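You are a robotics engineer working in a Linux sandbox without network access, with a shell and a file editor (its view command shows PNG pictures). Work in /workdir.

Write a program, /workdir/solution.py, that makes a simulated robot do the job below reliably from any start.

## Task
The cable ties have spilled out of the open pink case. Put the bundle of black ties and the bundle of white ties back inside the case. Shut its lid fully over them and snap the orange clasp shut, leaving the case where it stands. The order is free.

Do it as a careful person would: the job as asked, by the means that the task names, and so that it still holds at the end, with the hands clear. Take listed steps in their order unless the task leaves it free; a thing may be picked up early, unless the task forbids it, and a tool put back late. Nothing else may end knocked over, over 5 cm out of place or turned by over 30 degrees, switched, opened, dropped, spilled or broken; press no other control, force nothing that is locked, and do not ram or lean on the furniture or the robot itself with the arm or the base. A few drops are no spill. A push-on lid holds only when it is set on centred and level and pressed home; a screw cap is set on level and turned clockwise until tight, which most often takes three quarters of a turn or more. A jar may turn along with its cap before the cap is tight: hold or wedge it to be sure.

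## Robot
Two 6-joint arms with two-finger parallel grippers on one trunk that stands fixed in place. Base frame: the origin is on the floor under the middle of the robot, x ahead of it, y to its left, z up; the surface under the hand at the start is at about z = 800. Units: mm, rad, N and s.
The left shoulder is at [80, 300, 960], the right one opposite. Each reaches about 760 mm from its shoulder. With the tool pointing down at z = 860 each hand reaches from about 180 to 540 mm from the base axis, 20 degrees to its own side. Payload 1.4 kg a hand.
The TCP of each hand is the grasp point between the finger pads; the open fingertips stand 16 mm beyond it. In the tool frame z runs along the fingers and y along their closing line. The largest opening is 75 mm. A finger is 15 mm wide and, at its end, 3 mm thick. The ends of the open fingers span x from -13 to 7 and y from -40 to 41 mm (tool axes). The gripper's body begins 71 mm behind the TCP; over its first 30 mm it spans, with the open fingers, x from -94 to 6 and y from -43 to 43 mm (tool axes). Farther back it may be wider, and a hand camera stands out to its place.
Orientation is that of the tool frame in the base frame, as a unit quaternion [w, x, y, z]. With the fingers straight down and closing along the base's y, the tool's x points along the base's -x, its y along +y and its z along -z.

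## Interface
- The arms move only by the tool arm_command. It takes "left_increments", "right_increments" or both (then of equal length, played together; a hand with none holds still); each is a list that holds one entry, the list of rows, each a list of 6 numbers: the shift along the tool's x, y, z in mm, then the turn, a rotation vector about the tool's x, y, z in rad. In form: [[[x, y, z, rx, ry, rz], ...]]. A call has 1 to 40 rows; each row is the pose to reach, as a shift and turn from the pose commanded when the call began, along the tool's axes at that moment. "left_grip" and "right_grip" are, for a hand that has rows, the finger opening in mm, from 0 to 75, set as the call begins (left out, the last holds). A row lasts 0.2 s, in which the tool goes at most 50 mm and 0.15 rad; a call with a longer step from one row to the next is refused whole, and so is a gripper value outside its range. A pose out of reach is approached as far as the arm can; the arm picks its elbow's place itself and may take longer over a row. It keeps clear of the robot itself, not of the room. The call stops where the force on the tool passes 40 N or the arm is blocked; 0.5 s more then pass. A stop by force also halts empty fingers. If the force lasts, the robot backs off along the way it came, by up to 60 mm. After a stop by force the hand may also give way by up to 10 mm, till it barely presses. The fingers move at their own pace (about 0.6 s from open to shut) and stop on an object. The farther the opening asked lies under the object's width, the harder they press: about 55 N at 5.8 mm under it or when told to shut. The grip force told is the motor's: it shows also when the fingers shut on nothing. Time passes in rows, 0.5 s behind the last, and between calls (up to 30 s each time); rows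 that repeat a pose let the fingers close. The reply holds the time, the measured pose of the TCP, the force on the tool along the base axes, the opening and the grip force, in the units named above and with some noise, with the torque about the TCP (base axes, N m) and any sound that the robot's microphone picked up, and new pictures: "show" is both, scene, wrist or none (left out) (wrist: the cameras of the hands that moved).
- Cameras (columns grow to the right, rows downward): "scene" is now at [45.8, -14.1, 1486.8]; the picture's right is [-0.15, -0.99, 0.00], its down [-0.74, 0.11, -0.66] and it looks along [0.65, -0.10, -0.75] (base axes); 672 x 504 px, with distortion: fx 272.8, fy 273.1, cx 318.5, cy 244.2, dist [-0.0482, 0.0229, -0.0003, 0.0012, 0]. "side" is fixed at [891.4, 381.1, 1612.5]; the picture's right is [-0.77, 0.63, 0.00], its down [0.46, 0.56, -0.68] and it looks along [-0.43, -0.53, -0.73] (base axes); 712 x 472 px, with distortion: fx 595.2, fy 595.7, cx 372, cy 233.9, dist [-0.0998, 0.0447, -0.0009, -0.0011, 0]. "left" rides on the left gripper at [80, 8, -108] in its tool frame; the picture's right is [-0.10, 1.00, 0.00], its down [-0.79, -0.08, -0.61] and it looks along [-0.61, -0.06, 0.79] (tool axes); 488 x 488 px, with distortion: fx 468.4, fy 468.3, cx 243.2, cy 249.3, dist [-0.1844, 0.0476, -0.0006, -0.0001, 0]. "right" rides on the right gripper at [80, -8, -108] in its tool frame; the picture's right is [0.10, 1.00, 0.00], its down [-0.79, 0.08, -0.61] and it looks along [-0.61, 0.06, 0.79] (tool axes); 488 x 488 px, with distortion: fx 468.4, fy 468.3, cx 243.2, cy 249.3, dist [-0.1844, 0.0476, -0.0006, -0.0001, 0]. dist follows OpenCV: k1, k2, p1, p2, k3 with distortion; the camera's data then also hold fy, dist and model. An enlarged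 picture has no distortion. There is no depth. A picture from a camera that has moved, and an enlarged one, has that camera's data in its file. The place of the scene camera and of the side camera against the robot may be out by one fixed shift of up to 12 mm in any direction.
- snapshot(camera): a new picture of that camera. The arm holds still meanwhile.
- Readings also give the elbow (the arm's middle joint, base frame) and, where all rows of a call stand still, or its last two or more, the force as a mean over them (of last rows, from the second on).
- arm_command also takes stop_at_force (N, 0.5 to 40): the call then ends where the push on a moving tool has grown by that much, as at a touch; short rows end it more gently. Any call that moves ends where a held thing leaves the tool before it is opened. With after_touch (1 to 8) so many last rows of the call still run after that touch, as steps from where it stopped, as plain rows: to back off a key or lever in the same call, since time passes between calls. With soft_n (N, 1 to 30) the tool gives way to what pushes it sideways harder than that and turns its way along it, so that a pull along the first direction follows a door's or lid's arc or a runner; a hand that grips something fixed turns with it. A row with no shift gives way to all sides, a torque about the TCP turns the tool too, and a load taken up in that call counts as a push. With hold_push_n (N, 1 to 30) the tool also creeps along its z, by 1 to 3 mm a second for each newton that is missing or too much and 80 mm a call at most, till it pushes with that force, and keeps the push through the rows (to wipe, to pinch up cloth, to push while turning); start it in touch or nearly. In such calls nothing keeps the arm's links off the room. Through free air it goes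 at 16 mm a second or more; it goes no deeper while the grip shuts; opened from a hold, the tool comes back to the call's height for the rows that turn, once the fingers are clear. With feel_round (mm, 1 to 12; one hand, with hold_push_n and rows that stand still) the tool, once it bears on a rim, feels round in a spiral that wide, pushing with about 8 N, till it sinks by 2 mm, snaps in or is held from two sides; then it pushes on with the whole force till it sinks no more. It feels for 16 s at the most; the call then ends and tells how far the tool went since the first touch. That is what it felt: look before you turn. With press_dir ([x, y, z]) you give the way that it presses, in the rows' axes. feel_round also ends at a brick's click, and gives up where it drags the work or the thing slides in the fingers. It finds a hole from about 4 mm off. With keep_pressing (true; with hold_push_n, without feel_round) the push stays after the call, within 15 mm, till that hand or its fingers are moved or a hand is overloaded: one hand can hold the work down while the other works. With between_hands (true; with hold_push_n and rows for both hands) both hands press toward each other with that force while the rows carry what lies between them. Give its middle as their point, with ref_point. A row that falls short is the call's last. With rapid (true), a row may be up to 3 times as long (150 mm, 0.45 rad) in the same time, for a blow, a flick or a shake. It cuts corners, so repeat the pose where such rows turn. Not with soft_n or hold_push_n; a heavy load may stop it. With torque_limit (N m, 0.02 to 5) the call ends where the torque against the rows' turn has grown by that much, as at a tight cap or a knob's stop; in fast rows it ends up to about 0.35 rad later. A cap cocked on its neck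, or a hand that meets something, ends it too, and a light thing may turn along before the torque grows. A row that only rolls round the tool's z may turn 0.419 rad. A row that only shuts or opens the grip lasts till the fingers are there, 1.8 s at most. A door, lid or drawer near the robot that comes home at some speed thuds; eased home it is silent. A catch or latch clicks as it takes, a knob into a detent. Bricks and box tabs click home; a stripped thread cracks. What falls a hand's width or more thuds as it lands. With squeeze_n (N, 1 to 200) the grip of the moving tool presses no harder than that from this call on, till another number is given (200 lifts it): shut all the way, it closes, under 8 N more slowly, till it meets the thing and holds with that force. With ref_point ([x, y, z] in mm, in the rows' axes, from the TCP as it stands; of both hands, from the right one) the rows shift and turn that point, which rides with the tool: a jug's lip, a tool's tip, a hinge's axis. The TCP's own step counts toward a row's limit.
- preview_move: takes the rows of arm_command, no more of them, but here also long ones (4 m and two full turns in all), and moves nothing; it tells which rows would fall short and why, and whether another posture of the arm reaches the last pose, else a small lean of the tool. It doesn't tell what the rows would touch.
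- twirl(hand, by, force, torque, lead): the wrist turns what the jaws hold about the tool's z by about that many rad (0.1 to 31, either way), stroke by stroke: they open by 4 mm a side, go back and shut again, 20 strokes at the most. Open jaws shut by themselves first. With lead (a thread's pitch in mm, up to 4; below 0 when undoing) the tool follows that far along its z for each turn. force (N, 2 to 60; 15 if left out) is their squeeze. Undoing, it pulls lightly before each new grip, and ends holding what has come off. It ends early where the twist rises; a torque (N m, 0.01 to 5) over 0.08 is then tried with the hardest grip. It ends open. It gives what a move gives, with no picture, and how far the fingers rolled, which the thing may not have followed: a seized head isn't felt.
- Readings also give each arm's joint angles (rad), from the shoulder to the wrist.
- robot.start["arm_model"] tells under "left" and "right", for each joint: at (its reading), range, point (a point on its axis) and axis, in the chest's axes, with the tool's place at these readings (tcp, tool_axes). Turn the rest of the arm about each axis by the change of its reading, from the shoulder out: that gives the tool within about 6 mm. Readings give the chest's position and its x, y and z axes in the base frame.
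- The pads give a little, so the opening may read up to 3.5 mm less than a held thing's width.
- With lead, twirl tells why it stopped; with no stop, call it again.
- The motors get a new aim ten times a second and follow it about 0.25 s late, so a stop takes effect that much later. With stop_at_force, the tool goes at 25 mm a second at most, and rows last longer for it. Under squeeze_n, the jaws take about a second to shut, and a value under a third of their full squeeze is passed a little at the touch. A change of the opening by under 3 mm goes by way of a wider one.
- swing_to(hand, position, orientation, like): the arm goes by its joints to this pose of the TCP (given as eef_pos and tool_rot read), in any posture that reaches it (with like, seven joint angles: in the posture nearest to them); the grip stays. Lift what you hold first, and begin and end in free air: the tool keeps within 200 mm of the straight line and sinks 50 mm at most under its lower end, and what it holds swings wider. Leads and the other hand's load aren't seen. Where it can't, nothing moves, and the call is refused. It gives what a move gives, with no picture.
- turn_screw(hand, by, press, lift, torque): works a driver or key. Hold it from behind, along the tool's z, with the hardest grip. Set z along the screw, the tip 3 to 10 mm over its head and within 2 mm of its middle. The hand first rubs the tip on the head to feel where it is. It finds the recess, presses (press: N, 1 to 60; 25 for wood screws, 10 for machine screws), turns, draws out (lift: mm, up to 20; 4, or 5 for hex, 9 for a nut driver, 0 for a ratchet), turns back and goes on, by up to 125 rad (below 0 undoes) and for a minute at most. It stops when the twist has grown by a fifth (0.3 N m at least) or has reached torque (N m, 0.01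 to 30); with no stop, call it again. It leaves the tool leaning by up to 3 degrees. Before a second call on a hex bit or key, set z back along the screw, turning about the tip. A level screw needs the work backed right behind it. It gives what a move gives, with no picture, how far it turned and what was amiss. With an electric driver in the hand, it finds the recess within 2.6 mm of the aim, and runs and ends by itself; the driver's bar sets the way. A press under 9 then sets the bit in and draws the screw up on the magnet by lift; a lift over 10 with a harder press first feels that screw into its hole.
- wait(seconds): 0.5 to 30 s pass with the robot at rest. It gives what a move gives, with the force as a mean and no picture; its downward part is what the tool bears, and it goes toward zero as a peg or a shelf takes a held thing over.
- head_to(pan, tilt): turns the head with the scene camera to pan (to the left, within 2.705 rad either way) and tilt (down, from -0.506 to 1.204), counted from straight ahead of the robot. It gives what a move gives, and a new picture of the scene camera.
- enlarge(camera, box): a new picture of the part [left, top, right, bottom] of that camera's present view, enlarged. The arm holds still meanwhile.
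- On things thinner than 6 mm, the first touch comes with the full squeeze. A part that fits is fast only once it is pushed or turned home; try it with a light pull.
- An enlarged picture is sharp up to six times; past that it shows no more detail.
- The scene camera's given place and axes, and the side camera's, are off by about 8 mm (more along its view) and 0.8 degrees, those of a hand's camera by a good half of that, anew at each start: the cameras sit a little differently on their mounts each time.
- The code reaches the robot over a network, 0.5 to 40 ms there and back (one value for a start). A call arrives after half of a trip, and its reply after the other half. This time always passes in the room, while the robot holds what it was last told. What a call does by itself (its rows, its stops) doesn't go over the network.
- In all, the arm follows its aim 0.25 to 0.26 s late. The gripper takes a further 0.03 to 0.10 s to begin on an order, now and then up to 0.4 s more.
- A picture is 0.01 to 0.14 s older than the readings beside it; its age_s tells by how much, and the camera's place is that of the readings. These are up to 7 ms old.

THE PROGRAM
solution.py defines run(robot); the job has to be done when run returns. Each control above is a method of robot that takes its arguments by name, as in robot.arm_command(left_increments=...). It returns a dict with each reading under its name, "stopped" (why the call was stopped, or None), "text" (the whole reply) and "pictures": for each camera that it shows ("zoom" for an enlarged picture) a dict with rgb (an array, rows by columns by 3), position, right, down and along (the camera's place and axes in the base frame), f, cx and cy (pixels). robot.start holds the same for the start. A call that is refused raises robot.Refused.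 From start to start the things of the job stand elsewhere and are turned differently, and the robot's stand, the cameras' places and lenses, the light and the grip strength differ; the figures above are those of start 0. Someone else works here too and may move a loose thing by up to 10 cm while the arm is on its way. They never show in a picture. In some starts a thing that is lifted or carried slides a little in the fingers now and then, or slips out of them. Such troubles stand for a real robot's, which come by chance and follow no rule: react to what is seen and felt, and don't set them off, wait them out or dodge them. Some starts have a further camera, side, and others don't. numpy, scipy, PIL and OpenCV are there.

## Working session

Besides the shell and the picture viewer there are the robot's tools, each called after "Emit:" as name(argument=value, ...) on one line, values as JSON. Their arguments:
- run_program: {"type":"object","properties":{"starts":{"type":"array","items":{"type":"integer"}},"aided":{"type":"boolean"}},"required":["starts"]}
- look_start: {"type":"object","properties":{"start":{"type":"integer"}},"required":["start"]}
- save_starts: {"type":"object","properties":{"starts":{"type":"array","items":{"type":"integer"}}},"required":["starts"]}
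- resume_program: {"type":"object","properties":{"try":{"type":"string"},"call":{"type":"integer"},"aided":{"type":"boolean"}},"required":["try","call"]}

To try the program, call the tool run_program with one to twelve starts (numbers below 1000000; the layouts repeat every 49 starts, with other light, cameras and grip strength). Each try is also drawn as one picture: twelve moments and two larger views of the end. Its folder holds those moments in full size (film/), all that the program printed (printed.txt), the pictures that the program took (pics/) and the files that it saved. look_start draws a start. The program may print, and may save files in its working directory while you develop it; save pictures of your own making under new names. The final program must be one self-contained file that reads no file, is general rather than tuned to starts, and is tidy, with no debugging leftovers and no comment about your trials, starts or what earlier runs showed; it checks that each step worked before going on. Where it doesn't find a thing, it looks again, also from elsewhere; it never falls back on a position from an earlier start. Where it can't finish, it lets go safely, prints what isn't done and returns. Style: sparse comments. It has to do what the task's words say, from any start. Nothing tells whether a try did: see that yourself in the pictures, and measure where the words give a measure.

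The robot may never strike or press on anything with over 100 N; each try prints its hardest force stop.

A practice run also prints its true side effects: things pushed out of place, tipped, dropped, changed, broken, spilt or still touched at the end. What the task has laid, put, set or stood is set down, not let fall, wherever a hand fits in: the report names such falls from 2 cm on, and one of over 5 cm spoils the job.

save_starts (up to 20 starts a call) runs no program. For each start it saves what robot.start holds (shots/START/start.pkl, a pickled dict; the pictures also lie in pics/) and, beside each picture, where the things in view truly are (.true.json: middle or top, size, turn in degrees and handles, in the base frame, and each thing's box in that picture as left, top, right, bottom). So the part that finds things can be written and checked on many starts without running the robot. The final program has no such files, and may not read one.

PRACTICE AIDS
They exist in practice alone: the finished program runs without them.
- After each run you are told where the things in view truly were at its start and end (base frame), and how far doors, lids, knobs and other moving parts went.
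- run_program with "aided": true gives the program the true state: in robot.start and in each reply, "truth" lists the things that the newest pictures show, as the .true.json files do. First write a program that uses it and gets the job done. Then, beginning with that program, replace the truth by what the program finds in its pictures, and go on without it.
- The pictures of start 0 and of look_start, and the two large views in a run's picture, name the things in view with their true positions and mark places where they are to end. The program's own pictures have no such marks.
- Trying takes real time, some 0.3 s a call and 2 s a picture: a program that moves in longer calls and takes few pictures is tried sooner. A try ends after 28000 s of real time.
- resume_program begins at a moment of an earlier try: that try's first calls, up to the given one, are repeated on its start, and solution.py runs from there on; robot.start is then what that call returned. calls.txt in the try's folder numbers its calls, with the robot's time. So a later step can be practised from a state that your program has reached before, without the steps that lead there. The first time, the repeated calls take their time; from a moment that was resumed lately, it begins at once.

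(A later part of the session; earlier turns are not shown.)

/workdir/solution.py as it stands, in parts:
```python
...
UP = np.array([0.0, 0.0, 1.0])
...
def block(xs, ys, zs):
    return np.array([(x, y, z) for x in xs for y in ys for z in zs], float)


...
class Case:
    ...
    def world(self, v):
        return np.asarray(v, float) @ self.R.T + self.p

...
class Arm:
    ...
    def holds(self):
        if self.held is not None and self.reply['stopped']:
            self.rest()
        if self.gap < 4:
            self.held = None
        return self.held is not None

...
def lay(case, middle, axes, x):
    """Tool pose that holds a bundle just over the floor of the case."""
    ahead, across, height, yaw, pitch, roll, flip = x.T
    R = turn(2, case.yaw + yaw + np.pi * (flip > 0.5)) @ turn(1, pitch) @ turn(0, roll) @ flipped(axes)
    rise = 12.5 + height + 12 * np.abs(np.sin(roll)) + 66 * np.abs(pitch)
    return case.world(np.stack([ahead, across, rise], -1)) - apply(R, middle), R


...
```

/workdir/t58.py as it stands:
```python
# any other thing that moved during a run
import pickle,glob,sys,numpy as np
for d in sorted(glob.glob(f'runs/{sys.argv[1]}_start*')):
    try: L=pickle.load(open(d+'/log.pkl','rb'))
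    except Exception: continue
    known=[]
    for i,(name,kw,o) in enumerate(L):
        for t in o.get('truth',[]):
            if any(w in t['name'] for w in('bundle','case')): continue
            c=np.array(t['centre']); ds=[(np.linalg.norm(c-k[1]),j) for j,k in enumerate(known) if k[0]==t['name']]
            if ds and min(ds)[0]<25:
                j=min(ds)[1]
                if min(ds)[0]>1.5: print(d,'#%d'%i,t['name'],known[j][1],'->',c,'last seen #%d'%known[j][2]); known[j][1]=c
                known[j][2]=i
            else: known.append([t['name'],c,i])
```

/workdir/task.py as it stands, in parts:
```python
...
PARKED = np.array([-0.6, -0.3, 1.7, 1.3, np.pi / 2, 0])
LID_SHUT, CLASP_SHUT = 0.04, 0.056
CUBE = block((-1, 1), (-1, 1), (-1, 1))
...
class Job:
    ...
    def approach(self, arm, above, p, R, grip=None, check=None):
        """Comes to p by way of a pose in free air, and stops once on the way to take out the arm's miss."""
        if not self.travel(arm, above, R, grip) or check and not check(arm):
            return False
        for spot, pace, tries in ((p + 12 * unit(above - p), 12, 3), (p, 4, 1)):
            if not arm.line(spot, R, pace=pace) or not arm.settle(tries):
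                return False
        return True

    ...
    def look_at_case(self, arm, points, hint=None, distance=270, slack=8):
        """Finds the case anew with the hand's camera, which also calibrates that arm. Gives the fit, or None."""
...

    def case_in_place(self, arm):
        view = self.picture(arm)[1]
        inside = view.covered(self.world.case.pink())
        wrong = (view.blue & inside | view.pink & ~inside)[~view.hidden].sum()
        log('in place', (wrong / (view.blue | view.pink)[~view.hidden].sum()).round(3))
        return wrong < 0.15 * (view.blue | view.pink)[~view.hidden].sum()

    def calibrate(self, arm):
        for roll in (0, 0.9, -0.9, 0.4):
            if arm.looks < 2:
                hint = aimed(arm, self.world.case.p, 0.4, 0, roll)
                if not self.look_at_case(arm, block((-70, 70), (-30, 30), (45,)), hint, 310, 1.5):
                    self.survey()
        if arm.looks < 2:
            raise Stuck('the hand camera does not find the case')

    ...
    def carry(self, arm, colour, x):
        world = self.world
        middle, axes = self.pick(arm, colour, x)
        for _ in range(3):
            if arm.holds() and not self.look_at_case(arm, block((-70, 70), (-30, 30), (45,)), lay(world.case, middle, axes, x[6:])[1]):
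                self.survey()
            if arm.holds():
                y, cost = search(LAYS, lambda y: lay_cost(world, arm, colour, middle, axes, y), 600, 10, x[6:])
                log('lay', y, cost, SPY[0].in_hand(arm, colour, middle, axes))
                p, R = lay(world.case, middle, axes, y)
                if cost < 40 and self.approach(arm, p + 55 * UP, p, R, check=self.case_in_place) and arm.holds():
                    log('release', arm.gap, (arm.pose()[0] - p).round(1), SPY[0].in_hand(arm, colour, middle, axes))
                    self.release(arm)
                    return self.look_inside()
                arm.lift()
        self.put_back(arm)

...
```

Emit:
run_program(starts=[91,95,64,84,89,54,87,69,72,82], aided=true)

```text
start 91: the program ran to its end; ended at 374 s after 155 calls; force stops 0; side effects: none; picture: runs/047_start91/film.png
truly, at the start (base frame, mm): black cable tie bundle middle [377.0, 68.0, 806.0], turned -84.0 degrees; pink case middle [702.0, -129.0, 818.0], turned -103.0 degrees; white cable tie bundle middle [726.0, 66.0, 806.0], turned -102.0 degrees; pink case lid middle [782.0, -148.0, 889.0], turned to 110.0 degrees (shut 0.0, open 110.0); orange case clasp middle [677.0, -239.0, 815.0], turned to 70.0 degrees (shut 0.0, open 70.0); wound stator middle [470.0, -329.0, 824.0], turned 178.0 degrees; green pen middle [340.0, 292.0, 804.0], turned -110.0 degrees; wound stator middle [514.0, -330.0, 861.0], turned -92.0 degrees; wound stator middle [425.0, -422.0, 824.0], turned 179.0 degrees; wound stator middle [469.0, -421.0, 861.0], turned -88.0 degrees; wound stator middle [558.0, -329.0, 898.0], turned 179.0 degrees; wound stator middle [513.0, -422.0, 898.0], turned -180.0 degrees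; wound stator middle [558.0, -330.0, 824.0], turned -89.0 degrees; wound stator middle [513.0, -422.0, 824.0], turned 179.0 degrees; wound stator middle [557.0, -423.0, 861.0], turned 178.0 degrees; wound stator middle [557.0, -421.0, 935.0], turned 179.0 degrees
truly, at the end (base frame, mm): black cable tie bundle middle [735.0, -130.0, 810.0], turned -104.0 degrees; pink case middle [705.0, -128.0, 818.0], turned -99.0 degrees; white cable tie bundle middle [708.0, -118.0, 810.0], turned -104.0 degrees; pink case lid middle [705.0, -128.0, 841.0], turned to -0.0 degrees (shut 0.0, open 110.0); orange case clasp middle [689.0, -231.0, 829.0], turned to 0.0 degrees (shut 0.0, open 70.0); wound stator middle [429.0, -514.0, 861.0], turned 179.0 degrees; wound stator middle [472.0, -513.0, 898.0], turned 179.0 degrees; wound stator middle [385.0, -514.0, 824.0], turned -88.0 degrees; wound stator middle [469.0, -421.0, 861.0], turned -88.0 degrees; wound stator middle [425.0, -422.0, 824.0], turned 179.0 degrees; wound stator middle [516.0, -515.0, 935.0], turned 178.0 degrees; green pen middle [340.0, 292.0, 804.0], turned -110.0 degrees; wound stator middle [513.0, -422.0, 898.0], turned -180.0 degrees; wound stator middle [414.0, -605.0, 861.0], turned -179.0 degrees; wound stator middle [458.0, -606.0, 898.0], turned 180.0 degrees; wound stator middle [370.0, -607.0, 824.0], turned 179.0 degrees
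truly, parts that move: pink case lid turns from 0 (shut) to 110 (open) degrees: 110 at the start, -0 to 110 on the way, -0 at the end; orange case clasp turns from 0 (shut) to 70 (open) degrees: 70 at the start, 0 to 70 on the way, 0 at the end; black-grip vice lever turns from 0 (shut) to 100 (open) degrees: 0 at the start, 0 to 0 on the way, 0 at the end; black-grip vice jaw slides from -14 (shut) to 2 (open) mm: -0 at the start, -0 to -0 on the way, -0 at the end

start 95: the program ran to its end; ended at 239 s after 118 calls; force stops 0; side effects: none; picture: runs/047_start95/film.png
truly, at the start (base frame, mm): black cable tie bundle middle [372.0, 24.0, 806.0], turned 43.0 degrees; pink case middle [547.0, -126.0, 818.0], turned -89.0 degrees; white cable tie bundle middle [530.0, 24.0, 806.0], turned 22.0 degrees; pink case lid middle [630.0, -126.0, 889.0], turned to 110.0 degrees (shut 0.0, open 110.0); orange case clasp middle [548.0, -238.0, 815.0], turned to 70.0 degrees (shut 0.0, open 70.0); wound stator middle [420.0, -329.0, 824.0], turned 178.0 degrees; wound stator middle [464.0, -330.0, 861.0], turned -92.0 degrees; green pen middle [342.0, 258.0, 804.0], turned -110.0 degrees; wound stator middle [508.0, -329.0, 898.0], turned 179.0 degrees; wound stator middle [419.0, -421.0, 861.0], turned -88.0 degrees; wound stator middle [508.0, -330.0, 824.0], turned -89.0 degrees; wound stator middle [375.0, -422.0, 824.0], turned 179.0 degrees; wound stator middle [463.0, -422.0, 898.0], turned -180.0 degrees; wound stator middle [463.0, -422.0, 824.0], turned 179.0 degrees; wound stator middle [552.0, -329.0, 861.0], turned 179.0 degrees; wound stator middle [507.0, -423.0, 861.0], turned 178.0 degrees
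truly, at the end (base frame, mm): black cable tie bundle middle [569.0, -129.0, 810.0], turned 90.0 degrees; pink case middle [547.0, -126.0, 818.0], turned -90.0 degrees; white cable tie bundle middle [530.0, -124.0, 810.0], turned 88.0 degrees; pink case lid middle [546.0, -127.0, 841.0], turned to -0.0 degrees (shut 0.0, open 110.0); orange case clasp middle [548.0, -231.0, 829.0], turned to 0.4 degrees (shut 0.0, open 70.0); wound stator middle [422.0, -513.0, 898.0], turned 179.0 degrees; wound stator middle [379.0, -514.0, 861.0], turned 179.0 degrees; wound stator middle [466.0, -515.0, 935.0], turned 178.0 degrees; wound stator middle [419.0, -421.0, 861.0], turned -88.0 degrees; wound stator middle [335.0, -514.0, 824.0], turned -88.0 degrees; wound stator middle [463.0, -422.0, 898.0], turned -180.0 degrees; wound stator middle [375.0, -422.0, 824.0], turned 179.0 degrees; wound stator middle [509.0, -514.0, 972.0], turned 180.0 degrees; wound stator middle [408.0, -606.0, 898.0], turned 180.0 degrees; wound stator middle [364.0, -605.0, 861.0], turned -179.0 degrees; wound stator middle [507.0, -421.0, 935.0], turned 179.0 degrees
truly, parts that move: pink case lid turns from 0 (shut) to 110 (open) degrees: 110 at the start, -0 to 110 on the way, -0 at the end; orange case clasp turns from 0 (shut) to 70 (open) degrees: 70 at the start, 0.4 to 70 on the way, 0.4 at the end; black-grip vice lever turns from 0 (shut) to 100 (open) degrees: 0 at the start, 0 to 0 on the way, 0 at the end

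start 64: the program ran to its end; ended at 335 s after 152 calls; force stops 0; side effects: none; picture: runs/047_start64/film.png
truly, at the start (base frame, mm): black cable tie bundle middle [318.0, 52.0, 806.0], turned -71.0 degrees; pink case middle [589.0, -83.0, 818.0], turned -98.0 degrees; white cable tie bundle middle [555.0, 155.0, 806.0], turned -158.0 degrees; pink case lid middle [671.0, -95.0, 889.0], turned to 110.0 degrees (shut 0.0, open 110.0); orange case clasp middle [573.0, -194.0, 815.0], turned to 70.0 degrees (shut 0.0, open 70.0); wound stator middle [375.0, -372.0, 824.0], turned 179.0 degrees; green pen middle [307.0, 342.0, 804.0], turned -110.0 degrees; wound stator middle [420.0, -279.0, 824.0], turned 178.0 degrees; wound stator middle [419.0, -371.0, 861.0], turned -88.0 degrees; wound stator middle [464.0, -280.0, 861.0], turned -92.0 degrees; wound stator middle [463.0, -372.0, 898.0], turned -180.0 degrees; wound stator middle [335.0, -464.0, 824.0], turned -88.0 degrees; wound stator middle [379.0, -464.0, 861.0], turned 179.0 degrees; wound stator middle [463.0, -372.0, 824.0], turned 179.0 degrees; tally book middle [559.0, 308.0, 804.0], turned -172.0 degrees; wound stator middle [422.0, -463.0, 898.0], turned 179.0 degrees
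truly, at the end (base frame, mm): black cable tie bundle middle [577.0, -82.0, 810.0], turned -91.0 degrees; pink case middle [591.0, -83.0, 818.0], turned -97.0 degrees; white cable tie bundle middle [624.0, -82.0, 810.0], turned -103.0 degrees; pink case lid middle [591.0, -84.0, 841.0], turned to -0.0 degrees (shut 0.0, open 110.0); orange case clasp middle [579.0, -187.0, 829.0], turned to 0.0 degrees (shut 0.0, open 70.0); wound stator middle [422.0, -463.0, 898.0], turned 179.0 degrees; wound stator middle [379.0, -464.0, 861.0], turned 179.0 degrees; wound stator middle [466.0, -465.0, 935.0], turned 178.0 degrees; wound stator middle [335.0, -464.0, 824.0], turned -88.0 degrees; wound stator middle [408.0, -556.0, 898.0], turned 180.0 degrees; wound stator middle [364.0, -555.0, 861.0], turned -179.0 degrees; wound stator middle [452.0, -556.0, 935.0], turned -90.0 degrees; wound stator middle [419.0, -371.0, 861.0], turned -88.0 degrees; wound stator middle [509.0, -464.0, 972.0], turned 180.0 degrees; wound stator middle [463.0, -372.0, 898.0], turned -180.0 degrees; wound stator middle [375.0, -372.0, 824.0], turned 179.0 degrees
truly, parts that move: pink case lid turns from 0 (shut) to 110 (open) degrees: 110 at the start, -0 to 110 on the way, -0 at the end; orange case clasp turns from 0 (shut) to 70 (open) degrees: 70 at the start, 0 to 70 on the way, 0 at the end; black-grip vice lever turns from 0 (shut) to 100 (open) degrees: 0 at the start, 0 to 0 on the way, 0 at the end; black-grip vice jaw slides from -14 (shut) to 2 (open) mm: -0 at the start, -0 to -0 on the way, -0 at the end

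start 84: the program ran to its end; ended at 480 s after 207 calls; force stops 0; side effects: none; picture: runs/047_start84/film.png
truly, at the start (base frame, mm): black cable tie bundle middle [375.0, 19.0, 806.0], turned -179.0 degrees; pink case middle [523.0, -136.0, 818.0], turned -88.0 degrees; white cable tie bundle middle [610.0, 66.0, 806.0], turned -180.0 degrees; pink case lid middle [606.0, -134.0, 889.0], turned to 110.0 degrees (shut 0.0, open 110.0); orange case clasp middle [527.0, -248.0, 815.0], turned to 70.0 degrees (shut 0.0, open 70.0); green pen middle [359.0, 292.0, 804.0], turned -110.0 degrees; wound stator middle [470.0, -329.0, 824.0], turned 178.0 degrees; wound stator middle [514.0, -330.0, 861.0], turned -92.0 degrees; wound stator middle [425.0, -422.0, 824.0], turned 179.0 degrees; wound stator middle [469.0, -421.0, 861.0], turned -88.0 degrees; wound stator middle [558.0, -329.0, 898.0], turned 179.0 degrees; wound stator middle [513.0, -422.0, 898.0], turned -180.0 degrees; wound stator middle [558.0, -330.0, 824.0], turned -89.0 degrees; wound stator middle [513.0, -422.0, 824.0], turned 179.0 degrees; wound stator middle [557.0, -423.0, 861.0], turned 178.0 degrees; wound stator middle [557.0, -421.0, 935.0], turned 179.0 degrees
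truly, at the end (base frame, mm): black cable tie bundle middle [545.0, -132.0, 810.0], turned 93.0 degrees; pink case middle [523.0, -134.0, 818.0], turned -87.0 degrees; white cable tie bundle middle [500.0, -134.0, 810.0], turned 101.0 degrees; pink case lid middle [522.0, -135.0, 841.0], turned to -0.0 degrees (shut 0.0, open 110.0); orange case clasp middle [529.0, -238.0, 829.0], turned to 0.2 degrees (shut 0.0, open 70.0); wound stator middle [429.0, -514.0, 861.0], turned 179.0 degrees; wound stator middle [472.0, -513.0, 898.0], turned 179.0 degrees; wound stator middle [385.0, -514.0, 824.0], turned -88.0 degrees; wound stator middle [516.0, -515.0, 935.0], turned 178.0 degrees; wound stator middle [469.0, -421.0, 861.0], turned -88.0 degrees; wound stator middle [425.0, -422.0, 824.0], turned 179.0 degrees; wound stator middle [513.0, -422.0, 898.0], turned -180.0 degrees; wound stator middle [414.0, -605.0, 861.0], turned -179.0 degrees; wound stator middle [458.0, -606.0, 898.0], turned 180.0 degrees; wound stator middle [370.0, -607.0, 824.0], turned 179.0 degrees; wound stator middle [502.0, -606.0, 935.0], turned -90.0 degrees
truly, parts that move: pink case lid turns from 0 (shut) to 110 (open) degrees: 110 at the start, -0 to 110 on the way, -0 at the end; orange case clasp turns from 0 (shut) to 70 (open) degrees: 70 at the start, 0.2 to 70 on the way, 0.2 at the end; black-grip vice lever turns from 0 (shut) to 100 (open) degrees: 0 at the start, 0 to 0 on the way, 0 at the end

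start 89: the program ran to its end; ended at 538 s after 215 calls; force stops 0; side effects: none; picture: runs/047_start89/film.png
truly, at the start (base frame, mm): black cable tie bundle middle [328.0, -88.0, 806.0], turned 125.0 degrees; pink case middle [625.0, -212.0, 818.0], turned 29.0 degrees; white cable tie bundle middle [647.0, -34.0, 806.0], turned -93.0 degrees; pink case lid middle [585.0, -140.0, 889.0], turned to 110.0 degrees (shut 0.0, open 110.0); orange case clasp middle [723.0, -157.0, 815.0], turned to 70.0 degrees (shut 0.0, open 70.0); wound stator middle [370.0, -379.0, 824.0], turned 178.0 degrees; wound stator middle [414.0, -380.0, 861.0], turned -92.0 degrees; wound stator middle [458.0, -379.0, 898.0], turned 179.0 degrees; green pen middle [292.0, 185.0, 804.0], turned -110.0 degrees; wound stator middle [458.0, -380.0, 824.0], turned -89.0 degrees; wound stator middle [325.0, -472.0, 824.0], turned 179.0 degrees; wound stator middle [369.0, -471.0, 861.0], turned -88.0 degrees; wound stator middle [413.0, -472.0, 898.0], turned -180.0 degrees; wound stator middle [413.0, -472.0, 824.0], turned 179.0 degrees; wound stator middle [502.0, -379.0, 861.0], turned 179.0 degrees; wound stator middle [502.0, -381.0, 935.0], turned 180.0 degrees
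truly, at the end (base frame, mm): black cable tie bundle middle [640.0, -226.0, 810.0], turned 34.0 degrees; pink case middle [627.0, -209.0, 818.0], turned 33.0 degrees; white cable tie bundle middle [624.0, -190.0, 810.0], turned -148.0 degrees; pink case lid middle [628.0, -209.0, 841.0], turned to -0.0 degrees (shut 0.0, open 110.0); orange case clasp middle [714.0, -152.0, 829.0], turned to 0.0 degrees (shut 0.0, open 70.0); wound stator middle [413.0, -472.0, 898.0], turned -180.0 degrees; wound stator middle [369.0, -471.0, 861.0], turned -88.0 degrees; wound stator middle [457.0, -471.0, 935.0], turned 179.0 degrees; wound stator middle [372.0, -563.0, 898.0], turned 179.0 degrees; wound stator middle [416.0, -565.0, 935.0], turned 178.0 degrees; wound stator middle [325.0, -472.0, 824.0], turned 179.0 degrees; wound stator middle [329.0, -564.0, 861.0], turned 179.0 degrees; wound stator middle [459.0, -564.0, 972.0], turned 180.0 degrees; wound stator middle [414.0, -380.0, 861.0], turned -92.0 degrees; wound stator middle [501.0, -471.0, 972.0], turned 179.0 degrees; wound stator middle [458.0, -379.0, 898.0], turned 179.0 degrees
truly, parts that move: pink case lid turns from 0 (shut) to 110 (open) degrees: 110 at the start, -0 to 110 on the way, -0 at the end; orange case clasp turns from 0 (shut) to 70 (open) degrees: 70 at the start, 0 to 70 on the way, 0 at the end; black-grip vice lever turns from 0 (shut) to 100 (open) degrees: 0 at the start, 0 to 0 on the way, 0 at the end; black-grip vice jaw slides from -14 (shut) to 2 (open) mm: -0 at the start, -0 to -0 on the way, -0 at the end

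start 54: the program ran to its end; ended at 265 s after 112 calls; force stops 0; side effects: none; picture: runs/047_start54/film.png
truly, at the start (base frame, mm): black cable tie bundle middle [423.0, 109.0, 806.0], turned 158.0 degrees; pink case middle [590.0, -187.0, 818.0], turned -114.0 degrees; white cable tie bundle middle [687.0, 56.0, 806.0], turned 178.0 degrees; pink case lid middle [665.0, -221.0, 889.0], turned to 110.0 degrees (shut 0.0, open 110.0); orange case clasp middle [544.0, -290.0, 815.0], turned to 70.0 degrees (shut 0.0, open 70.0); green pen middle [380.0, 242.0, 804.0], turned -110.0 degrees; wound stator middle [420.0, -379.0, 824.0], turned 178.0 degrees; wound stator middle [464.0, -380.0, 861.0], turned -92.0 degrees; wound stator middle [508.0, -379.0, 898.0], turned 179.0 degrees; wound stator middle [508.0, -380.0, 824.0], turned -89.0 degrees; wound stator middle [419.0, -471.0, 861.0], turned -88.0 degrees; wound stator middle [552.0, -379.0, 861.0], turned 179.0 degrees; wound stator middle [552.0, -381.0, 935.0], turned 180.0 degrees; wound stator middle [375.0, -472.0, 824.0], turned 179.0 degrees; wound stator middle [463.0, -472.0, 898.0], turned -180.0 degrees; wound stator middle [463.0, -472.0, 824.0], turned 179.0 degrees
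truly, at the end (base frame, mm): black cable tie bundle middle [576.0, -171.0, 810.0], turned -118.0 degrees; pink case middle [591.0, -179.0, 818.0], turned -111.0 degrees; white cable tie bundle middle [620.0, -193.0, 810.0], turned 65.0 degrees; pink case lid middle [590.0, -180.0, 841.0], turned to -0.0 degrees (shut 0.0, open 110.0); orange case clasp middle [553.0, -276.0, 829.0], turned to 0.2 degrees (shut 0.0, open 70.0); wound stator middle [419.0, -471.0, 861.0], turned -88.0 degrees; wound stator middle [422.0, -563.0, 898.0], turned 179.0 degrees; wound stator middle [463.0, -472.0, 898.0], turned -180.0 degrees; wound stator middle [379.0, -564.0, 861.0], turned 179.0 degrees; wound stator middle [375.0, -472.0, 824.0], turned 179.0 degrees; wound stator middle [466.0, -565.0, 935.0], turned 178.0 degrees; wound stator middle [507.0, -471.0, 935.0], turned 179.0 degrees; wound stator middle [335.0, -564.0, 824.0], turned -88.0 degrees; slotted stator middle [372.0, 550.0, 836.0], turned -149.0 degrees; wound stator middle [509.0, -564.0, 972.0], turned 180.0 degrees; wound stator middle [464.0, -380.0, 861.0], turned -92.0 degrees
truly, parts that move: pink case lid turns from 0 (shut) to 110 (open) degrees: 110 at the start, -0 to 110 on the way, -0 at the end; orange case clasp turns from 0 (shut) to 70 (open) degrees: 70 at the start, 0.2 to 70 on the way, 0.2 at the end; black-grip vice lever turns from 0 (shut) to 100 (open) degrees: 0 at the start, 0 to 0 on the way, 0 at the end

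start 87: the program ran to its end; ended at 263 s after 118 calls; force stops 0; side effects: none; picture: runs/047_start87/film.png
truly, at the start (base frame, mm): black cable tie bundle middle [374.0, 176.0, 806.0], turned 36.0 degrees; pink case middle [524.0, 2.0, 818.0], turned 109.0 degrees; white cable tie bundle middle [727.0, 148.0, 806.0], turned 69.0 degrees; pink case lid middle [445.0, -23.0, 889.0], turned to 110.0 degrees (shut 0.0, open 110.0); orange case clasp middle [488.0, 109.0, 815.0], turned to 70.0 degrees (shut 0.0, open 70.0); wound stator middle [420.0, -329.0, 824.0], turned 178.0 degrees; wound stator middle [464.0, -330.0, 861.0], turned -92.0 degrees; wound stator middle [508.0, -329.0, 898.0], turned 179.0 degrees; wound stator middle [419.0, -421.0, 861.0], turned -88.0 degrees; wound stator middle [508.0, -330.0, 824.0], turned -89.0 degrees; green pen middle [342.0, 379.0, 804.0], turned -110.0 degrees; wound stator middle [375.0, -422.0, 824.0], turned 179.0 degrees; wound stator middle [463.0, -422.0, 898.0], turned -180.0 degrees; wound stator middle [463.0, -422.0, 824.0], turned 179.0 degrees; wound stator middle [552.0, -329.0, 861.0], turned 179.0 degrees; wound stator middle [552.0, -331.0, 935.0], turned 180.0 degrees
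truly, at the end (base frame, mm): black cable tie bundle middle [548.0, 2.0, 810.0], turned 103.0 degrees; pink case middle [527.0, 0.0, 818.0], turned 109.0 degrees; white cable tie bundle middle [508.0, -15.0, 810.0], turned 108.0 degrees; pink case lid middle [527.0, 1.0, 841.0], turned to -0.0 degrees (shut 0.0, open 110.0); orange case clasp middle [492.0, 98.0, 829.0], turned to 0.0 degrees (shut 0.0, open 70.0); wound stator middle [422.0, -513.0, 898.0], turned 179.0 degrees; wound stator middle [379.0, -514.0, 861.0], turned 179.0 degrees; wound stator middle [466.0, -515.0, 935.0], turned 178.0 degrees; wound stator middle [419.0, -421.0, 861.0], turned -88.0 degrees; wound stator middle [463.0, -422.0, 898.0], turned -180.0 degrees; wound stator middle [335.0, -514.0, 824.0], turned -88.0 degrees; wound stator middle [375.0, -422.0, 824.0], turned 179.0 degrees; wound stator middle [509.0, -514.0, 972.0], turned 180.0 degrees; wound stator middle [507.0, -421.0, 935.0], turned 179.0 degrees; wound stator middle [408.0, -606.0, 898.0], turned 180.0 degrees; green pen middle [342.0, 379.0, 804.0], turned -110.0 degrees
truly, parts that move: pink case lid turns from 0 (shut) to 110 (open) degrees: 110 at the start, -0 to 110 on the way, -0 at the end; orange case clasp turns from 0 (shut) to 70 (open) degrees: 70 at the start, 0 to 70 on the way, 0 at the end; black-grip vice lever turns from 0 (shut) to 100 (open) degrees: 0 at the start, 0 to 0 on the way, 0 at the end; black-grip vice jaw slides from -14 (shut) to 2 (open) mm: -0 at the start, -0 to -0 on the way, -0 at the end

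start 69: the program ran to its end; ended at 292 s after 123 calls; force stops 0; side effects: black cable tie bundle was let fall 2 cm into its place; picture: runs/047_start69/film.png
truly, at the start (base frame, mm): black cable tie bundle middle [360.0, 64.0, 806.0], turned 5.0 degrees; pink case middle [692.0, -195.0, 818.0], turned 93.0 degrees; white cable tie bundle middle [575.0, -29.0, 806.0], turned -86.0 degrees; pink case lid middle [610.0, -199.0, 889.0], turned to 110.0 degrees (shut 0.0, open 110.0); orange case clasp middle [686.0, -83.0, 815.0], turned to 70.0 degrees (shut 0.0, open 70.0); wound stator middle [420.0, -379.0, 824.0], turned 178.0 degrees; wound stator middle [464.0, -380.0, 861.0], turned -92.0 degrees; wound stator middle [508.0, -379.0, 898.0], turned 179.0 degrees; green pen middle [342.0, 199.0, 804.0], turned -110.0 degrees; wound stator middle [508.0, -380.0, 824.0], turned -89.0 degrees; wound stator middle [419.0, -471.0, 861.0], turned -88.0 degrees; wound stator middle [552.0, -379.0, 861.0], turned 179.0 degrees; wound stator middle [552.0, -381.0, 935.0], turned 180.0 degrees; wound stator middle [375.0, -472.0, 824.0], turned 179.0 degrees; wound stator middle [463.0, -472.0, 898.0], turned -180.0 degrees; wound stator middle [463.0, -472.0, 824.0], turned 179.0 degrees
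truly, at the end (base frame, mm): black cable tie bundle middle [715.0, -194.0, 810.0], turned 74.0 degrees; pink case middle [696.0, -198.0, 818.0], turned 90.0 degrees; white cable tie bundle middle [716.0, -191.0, 822.0], turned -104.0 degrees; pink case lid middle [697.0, -197.0, 841.0], turned to -0.0 degrees (shut 0.0, open 110.0); orange case clasp middle [695.0, -94.0, 829.0], turned to 0.0 degrees (shut 0.0, open 70.0); wound stator middle [419.0, -471.0, 861.0], turned -88.0 degrees; wound stator middle [463.0, -472.0, 898.0], turned -180.0 degrees; wound stator middle [422.0, -563.0, 898.0], turned 179.0 degrees; wound stator middle [375.0, -472.0, 824.0], turned 179.0 degrees; wound stator middle [379.0, -564.0, 861.0], turned 179.0 degrees; wound stator middle [466.0, -565.0, 935.0], turned 178.0 degrees; slotted stator middle [372.0, 550.0, 836.0], turned -149.0 degrees; wound stator middle [507.0, -471.0, 935.0], turned 179.0 degrees; wound stator middle [335.0, -564.0, 824.0], turned -88.0 degrees; wound stator middle [464.0, -380.0, 861.0], turned -92.0 degrees; wound stator middle [420.0, -379.0, 824.0], turned 178.0 degrees
truly, parts that move: pink case lid turns from 0 (shut) to 110 (open) degrees: 110 at the start, -0 to 110 on the way, -0 at the end; orange case clasp turns from 0 (shut) to 70 (open) degrees: 70 at the start, 0 to 70 on the way, 0 at the end; black-grip vice lever turns from 0 (shut) to 100 (open) degrees: 0 at the start, 0 to 0 on the way, 0 at the end

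start 72: the program ran to its end; ended at 311 s after 132 calls; force stops 0; side effects: none; picture: runs/047_start72/film.png
truly, at the start (base frame, mm): black cable tie bundle middle [335.0, -136.0, 806.0], turned -133.0 degrees; pink case middle [645.0, -211.0, 818.0], turned -10.0 degrees; white cable tie bundle middle [480.0, -93.0, 806.0], turned -77.0 degrees; pink case lid middle [661.0, -130.0, 889.0], turned to 110.0 degrees (shut 0.0, open 110.0); orange case clasp middle [756.0, -231.0, 815.0], turned to 70.0 degrees (shut 0.0, open 70.0); wound stator middle [370.0, -379.0, 824.0], turned 178.0 degrees; wound stator middle [414.0, -380.0, 861.0], turned -92.0 degrees; wound stator middle [458.0, -379.0, 898.0], turned 179.0 degrees; wound stator middle [458.0, -380.0, 824.0], turned -89.0 degrees; wound stator middle [325.0, -472.0, 824.0], turned 179.0 degrees; wound stator middle [369.0, -471.0, 861.0], turned -88.0 degrees; green pen middle [292.0, 155.0, 804.0], turned -110.0 degrees; wound stator middle [413.0, -472.0, 898.0], turned -180.0 degrees; wound stator middle [413.0, -472.0, 824.0], turned 179.0 degrees; wound stator middle [502.0, -379.0, 861.0], turned 179.0 degrees; wound stator middle [502.0, -381.0, 935.0], turned 180.0 degrees
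truly, at the end (base frame, mm): black cable tie bundle middle [653.0, -188.0, 810.0], turned 165.0 degrees; pink case middle [643.0, -208.0, 818.0], turned -12.0 degrees; white cable tie bundle middle [642.0, -229.0, 810.0], turned 168.0 degrees; pink case lid middle [643.0, -208.0, 841.0], turned to -0.0 degrees (shut 0.0, open 110.0); orange case clasp middle [744.0, -230.0, 829.0], turned to 0.0 degrees (shut 0.0, open 70.0); wound stator middle [413.0, -472.0, 898.0], turned -180.0 degrees; wound stator middle [369.0, -471.0, 861.0], turned -88.0 degrees; wound stator middle [372.0, -563.0, 898.0], turned 179.0 degrees; wound stator middle [416.0, -565.0, 935.0], turned 178.0 degrees; wound stator middle [457.0, -471.0, 935.0], turned 179.0 degrees; wound stator middle [329.0, -564.0, 861.0], turned 179.0 degrees; wound stator middle [459.0, -564.0, 972.0], turned 180.0 degrees; wound stator middle [325.0, -472.0, 824.0], turned 179.0 degrees; wound stator middle [501.0, -471.0, 972.0], turned 179.0 degrees; wound stator middle [414.0, -380.0, 861.0], turned -92.0 degrees; slotted stator middle [322.0, 550.0, 836.0], turned -149.0 degrees
truly, parts that move: pink case lid turns from 0 (shut) to 110 (open) degrees: 110 at the start, -0 to 110 on the way, -0 at the end; orange case clasp turns from 0 (shut) to 70 (open) degrees: 70 at the start, 0 to 70 on the way, 0 at the end; black-grip vice lever turns from 0 (shut) to 100 (open) degrees: 0 at the start, 0 to 0 on the way, 0 at the end; black-grip vice jaw slides from -14 (shut) to 2 (open) mm: -0 at the start, -0 to -0 on the way, -0 at the end

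start 82: the program ran to its end; ended at 330 s after 137 calls; force stops 0; side effects: none; picture: runs/047_start82/film.png
truly, at the start (base frame, mm): black cable tie bundle middle [502.0, -7.0, 806.0], turned -85.0 degrees; pink case middle [650.0, -166.0, 818.0], turned -15.0 degrees; white cable tie bundle middle [611.0, -17.0, 806.0], turned 38.0 degrees; pink case lid middle [672.0, -86.0, 889.0], turned to 110.0 degrees (shut 0.0, open 110.0); orange case clasp middle [759.0, -194.0, 815.0], turned to 70.0 degrees (shut 0.0, open 70.0); wound stator middle [470.0, -329.0, 824.0], turned 178.0 degrees; green pen middle [392.0, 238.0, 804.0], turned -110.0 degrees; wound stator middle [514.0, -330.0, 861.0], turned -92.0 degrees; wound stator middle [425.0, -422.0, 824.0], turned 179.0 degrees; wound stator middle [469.0, -421.0, 861.0], turned -88.0 degrees; wound stator middle [558.0, -329.0, 898.0], turned 179.0 degrees; wound stator middle [513.0, -422.0, 898.0], turned -180.0 degrees; wound stator middle [558.0, -330.0, 824.0], turned -89.0 degrees; wound stator middle [513.0, -422.0, 824.0], turned 179.0 degrees; wound stator middle [557.0, -423.0, 861.0], turned 178.0 degrees; wound stator middle [557.0, -421.0, 935.0], turned 179.0 degrees
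truly, at the end (base frame, mm): black cable tie bundle middle [658.0, -150.0, 810.0], turned 165.0 degrees; pink case middle [647.0, -166.0, 818.0], turned -16.0 degrees; white cable tie bundle middle [635.0, -188.0, 810.0], turned -11.0 degrees; pink case lid middle [648.0, -167.0, 841.0], turned to -0.0 degrees (shut 0.0, open 110.0); orange case clasp middle [747.0, -196.0, 829.0], turned to 0.0 degrees (shut 0.0, open 70.0); wound stator middle [429.0, -514.0, 861.0], turned 179.0 degrees; wound stator middle [472.0, -513.0, 898.0], turned 179.0 degrees; wound stator middle [385.0, -514.0, 824.0], turned -88.0 degrees; wound stator middle [469.0, -421.0, 861.0], turned -88.0 degrees; wound stator middle [425.0, -422.0, 824.0], turned 179.0 degrees; wound stator middle [516.0, -515.0, 935.0], turned 178.0 degrees; wound stator middle [513.0, -422.0, 898.0], turned -180.0 degrees; wound stator middle [414.0, -605.0, 861.0], turned -179.0 degrees; wound stator middle [458.0, -606.0, 898.0], turned 180.0 degrees; wound stator middle [370.0, -607.0, 824.0], turned 179.0 degrees; wound stator middle [559.0, -514.0, 972.0], turned 180.0 degrees
truly, parts that move: pink case lid turns from 0 (shut) to 110 (open) degrees: 110 at the start, -0 to 110 on the way, -0 at the end; orange case clasp turns from 0 (shut) to 70 (open) degrees: 70 at the start, 0 to 70 on the way, 0 at the end; black-grip vice lever turns from 0 (shut) to 100 (open) degrees: 0 at the start, 0 to 0 on the way, 0 at the end
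```

```bash
cd /workdir && python3 sm.py 047; python3 t58.py 047; cat runs/047_start69/log.txt | cut -c1-200
```

```text
047_start87 c4 G25 R draw c7 G25 R [#88thud] lid-0 share6l cl73 h(6,0.8) cl1 S1 
047_start95 c3 G25 R c6 G25 R [#72thud] lid0 share17r share17r cl70 h(14,1.8) cl8 h(2,0.8) cl2 S2 
047_start54 c4 G25 R c12 G25 R [#76thud] lid1 share12r cl71 h(8,0.7) cl17 h(3,0.8) cl0 S1 
047_start72 c5 G25 R c8 G25 R [#70thud] lid0 sl sl sl share18r share30r cl72 h(22,2.0) cl-0 S-1 sl sl 
047_start69 c18 G25 inplace0.1 R move c22 G25 inplace0.156 inplace0.153 inplace0.141 R [#86thud] lid-0 share7l share10l cl70 h(5,0.8) cl0 S1 
047_start82 c4 G25 R c15 G26 inplace0.073 R [#71thud] lid0 sl sl sl share18r share29r cl75 h(29,2.0) cl-2 S-2 sl sl 
047_start64 c4 G25 R c8 G26 R c12 G25 R [#94thud] lid1 share20r share20r cl72 h(20,1.8) cl73 h(22,1.9) cl9 h(6,0.8) cl15 h(9,1.1) cl2 S1 
047_start91 c5 G25 R draw c10 G25 R [#90thud] lid1 share25r cl71 h(23,1.8) cl52 h(12,1.3) cl17 h(7,0.8) cl6 h(6,0.8) cl12 h(9,1.0) cl1 S1 
047_start84 c4 G0 c4 G25 R c12 G26 R [#88thud] lid0 share28r share28r cl69 h(25,1.3) cl67 h(27,1.3) cl67 h(40,1.3) cl70 h(55,1.3) cl68 S69 sl sl share13r cl69 h(11,1.7) cl9 h(2,0.7) cl1 S1 sl sl 
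047_start89 c3 G25 R draw c6 G25 R [#85thud] lid-0 sl sl sl share20l cl72 h(22,0.7) cl71 h(20,0.8) cl70 h(26,0.7) cl71 h(35,0.7) cl23 h(31,1.6) cl16 S15 share13r cl14 h(2,0.8) cl-0 S0 sl sl 
#4 survey black [344.93  60.66 806.  ] 0.87
#4 survey white [557.95 -33.98 806.  ] 0.85
#4 plan_carry right [  0.46  -0.     0.13  -0.02   0.26   0.06   0.15 -25.76  17.78   0.14   0.     0.46   0.94] 15.8
#7 look case 688 0.99 [ 0.1 -0.   0. ] [109.8  69.4] gaze -0.75
#10 look case 768 1.0 [ 0.1 -0.3  0. ] [109.8  68.7] gaze -0.79
#10 plan_carry right [ 26.42  -0.46  -0.12   0.     0.23   0.18  -0.36 -20.67   9.98  -0.28  -0.13  -0.39   0.44] 18.3
#13 look for black [ 0.7 -2.3  0. ] 0.87
#13 exact [ 22.62  -0.46  -0.09  -0.     0.02   0.16  -0.17 -21.46   9.98  -0.29  -0.13  -0.41   0.39] 17.6
#19 gripped 25.2 [ 0.9 -0.2 -1.2]
#23 look case 336 0.96 [  3.8 -10.7   0. ] [110.   71.1] gaze -0.85
#23 lay [  4.87 -21.5   11.    -0.3   -0.14  -0.42   0.36] 14.657741064223003 INHAND [ 11. -17.   4.] yaw 0 tilt 46
#26 in place 0.1
#32 release 24.7 [-1.   0.9 -0.4] INHAND [ 14. -11.  -4.] yaw 0 tilt 31
#34 plan_look right  9.2
#37 look case 668 1.0 [-3.5  6.9  0. ] [109.6  69.7] gaze -0.82
#37 inside black [  6.1 -20.4   9. ] -16 0.8 TRUE [  4. -19.  10.] yaw -16 tilt 0
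#37 inside white [66.8 41.  31.4] 9 0.06 TRUE [172. 108.   6.] yaw 1 tilt 0
#37 plan_carry right [ 45.44  -0.73  -0.25  -0.13  -0.24   0.45  -0.69 -17.48   7.7   -0.3   -0.12  -0.17   0.21] 22.3
#37 plan_move right [  1.64  -0.39  -0.19  -0.18   0.38   0.41 -11.63  -7.15   2.53] 9.0
#37 after move [418.37  -7.15 806.  ] 17.73919624489495
#40 look for white [ 4.  -8.1  0. ] 0.62
#40 exact [ 41.21  -0.66  -0.22  -0.23  -0.24   0.37   0.16 -15.72   7.68  -0.3   -0.13  -0.2    0.06] 22.5
#47 gripped 25.4 [ 2.6  2.7 -1.4]
#51 look case 552 0.99 [ 3.1 -6.8  0. ] [109.9  69.7] gaze -0.84
#51 lay [  5.85 -22.74   9.31  -0.3   -0.14  -0.24   0.2 ] 13.777269128437103 INHAND [ 14. -22.   2.] yaw 6 tilt 49
#54 in place 0.156
#58 look case 548 1.0 [-0.3  0.6  0. ] [110.   69.7] gaze -0.83
#58 lay [  5.7  -21.19   7.85  -0.3   -0.15  -0.23   0.07] 12.952529233741572 INHAND [ 12. -21.  -0.] yaw 5 tilt 49
#61 in place 0.153
#65 look case 532 1.0 [-1.1  2.7  0. ] [109.9  69.7] gaze -0.88
#65 lay [  2.52 -20.77   7.78  -0.3   -0.13  -0.23   0.23] 12.186676678822806 INHAND [ 11. -20.  -1.] yaw 3 tilt 56
#68 in place 0.141
#74 release 24.9 [1.5 0.5 3.6] INHAND [ 19. -14.  -3.] yaw 3 tilt 21
#76 plan_look right  8.3
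#79 look case 708 1.0 [-0.6  0.2  0. ] [110.7  69.9] gaze -0.9
#79 inside black [ 12.6 -17.2   9. ] -14 0.13 TRUE [  4. -19.  10.] yaw -16 tilt 0
#79 inside white [  9.9 -28.7   9. ] -14 0.92 TRUE [  7. -20.  22.] yaw -14 tilt 0
#82 survey black [ 612.75 -171.38  806.  ] 0.11
#82 survey white [667.64 176.15 806.  ] 0.35
#82 plan_lid right [45.01 23.79  0.25  0.74  0.03  1.67] 5.1
#86    !! None {'heard': 'thud'}
#91 survey black [ 618.34 -202.86  806.  ] 0.15
#91 survey white [667.67 176.12 806.  ] 0.35
#91 lid -0.05415519237693547 case d[2. 1. 0.] dyaw -1.0 tilt 0 lid -0.0 clasp 70.0
#91 share 7 left [-30.94   0.11   0.69  -0.    -0.03]
#94 look case 680 1.0 [0.1 0.  0. ] [-1. 73.] gaze -0.73
#97 look case 768 1.0 [0.7 0.8 0. ] [-1.5 74.6] gaze -0.8
#97 share 10 left [-30.94   0.11   0.69  -0.    -0.03]
#109 look case 448 0.99 [ 1.5 -2.8  0. ] [-0.4 70.2] gaze -0.74
#109 clasp 1.18 70.16914975290382 case d[2. 1. 0.] dyaw -1.0 tilt 0 lid -0.0 clasp 70.0
#109 hook [11.99  1.1   0.19 -1.42 -0.5   9.21] 5 0.7991481605269369
#118 look case 452 0.98 [ 1.  -4.8  0. ] [-0.1  0. ] gaze -0.7
#118 clasp 0.49 0.0015419914167132153 case d[ 4. -3.  0.] dyaw -3.0 tilt 0 lid -0.0 clasp 0.0
#123 survey black [ 620.39 -205.95  806.  ] 0.15
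#123 survey white [667.66 176.27 806.  ] 0.35
#123 clasp in survey 1.2613829957940155 case d[ 4. -3.  0.] dyaw -3.0 tilt 0 lid -0.0 clasp 0.0
```

```bash
cd /workdir && python3 - <<'E'
s=open('task.py').read()
s=s.replace("def case_in_place(self, arm):","def case_in_place(self, arm, tolerance):")
s=s.replace("return wrong < 0.15 * (view.blue","return wrong < tolerance * (view.blue")
s=s.replace("""        for _ in range(3):
            if arm.holds() and not self.look_at_case(arm, block((-70, 70), (-30, 30), (45,)), lay(world.case, middle, axes, x[6:])[1]):
""","""        for tolerance in (0.15, 0.22, 0.3):
            if arm.holds() and not self.look_at_case(arm, RIM, lay(world.case, middle, axes, x[6:])[1]):
""")
s=s.replace("self.look_at_case(arm, block((-70, 70), (-30, 30), (45,)), hint, 310, 1.5)","self.look_at_case(arm, RIM, hint, 310, 1.5)")
s=s.replace("""                if cost < 40 and self.approach(arm, p + 55 * UP, p, R, check=self.case_in_place) and arm.holds():
""","""                there = cost < 40 and self.approach(arm, p + 55 * UP, p, R, check=lambda: self.case_in_place(arm, tolerance))
                if there and arm.holds():
""")
s=s.replace("check and not check(arm)","check and not check()")
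s=s.replace("LID_SHUT, CLASP_SHUT =","RIM = block((-70, 70), (-30, 30), (45,))\nLID_SHUT, CLASP_SHUT =")
open('task.py','w').write(s)
E
python3 final.py; awk 'length>125 {print length": "$0}' solution.py
```

```text
1616 lines; longest 144
128:     return np.c_[x[:, :2], TABLE + heights.max(1)], -np.arctan(slopes.reshape(len(x), -1)[np.arange(len(x)), heights.argmax(1)])
135:             seen = sample(evidence, view.pixels(p[:, None] + rise * UP + spots @ np.swapaxes(turn(2, x[:, 2]) @ turn(1, pitch), 1, 2)))
127:                 self.lead = np.clip(self.lead + np.clip(2.3 * (step - self.aim), -self.PLAY, self.PLAY), -self.PLAY, self.PLAY)
126:         return ndimage.map_coordinates(self.field, np.moveaxis((v - self.CORNER) / self.CELL, -1, 0), order=1, mode='nearest')
139:         lack[near] = np.maximum(lack[near], 0) + np.maximum(self.crowding(arm, q[near], gap, **options).max(-1), np.minimum(lack[near], 0))
132:         blocked |= (np.linalg.norm(np.cross(rays[:, :, None], hand[:, :3]), axis=-1) < hand[:, 3] + 5).any(-1) | (rays @ GAZE < 0.9)
137:                 + 4 * apart(R, hint) + np.abs(x[:, 3:] - [distance, 0, 0]) @ [0.04, 14, 14] + 30 * np.maximum((R @ GAZE)[:, 2] + 0.8, 0))
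126:         return strain(lack) + np.abs(x - [0, 24, 0.1, 0.1, 0, 0]) @ [0, 0.2, 5, 4, 4, 1] + 0.15 * np.abs(np.abs(x[:, 0]) - 45)
126:                           world.shortfall(arm, p[:, [1, 3, 5, 8]], R, 0, touch='clasp', clasp=angles[[1, 3, 5, 8], None]) - 3)
144:                 + (3 + 100 * np.maximum(over - 1.35, 0)) * (np.abs(x[:, 4]) > 0.5) + 3 * (np.round(x[:, 4:5]) == np.round(slipped)).sum(1) ** 2)
132:         return strain(world.shortfall(arm, p, R[:, None], 0, touch='lid')) + np.abs(x - [-30, 0, 0, 0, 0]) @ [0.02, 0.08, 3, 3, 0.3]
130:             arm.follow(plan_way(self.world, arm, PARKED, arm.gap) if self.world.room else [np.r_[arm.aim[0], PARKED[1:]], PARKED])
128:         fit = max((Fit(v, self.world.case, (0.06, 15), (0, 0, 0.1, 0.3)) for v in (view, view.aligned(self.world.case.pink()))),
127:         points = np.r_[block((50,), (-35, 35), (50,)), block((104,), (-14, 14), (52,)), [case.local(case.on_clasp(CLASP_END))]]
```

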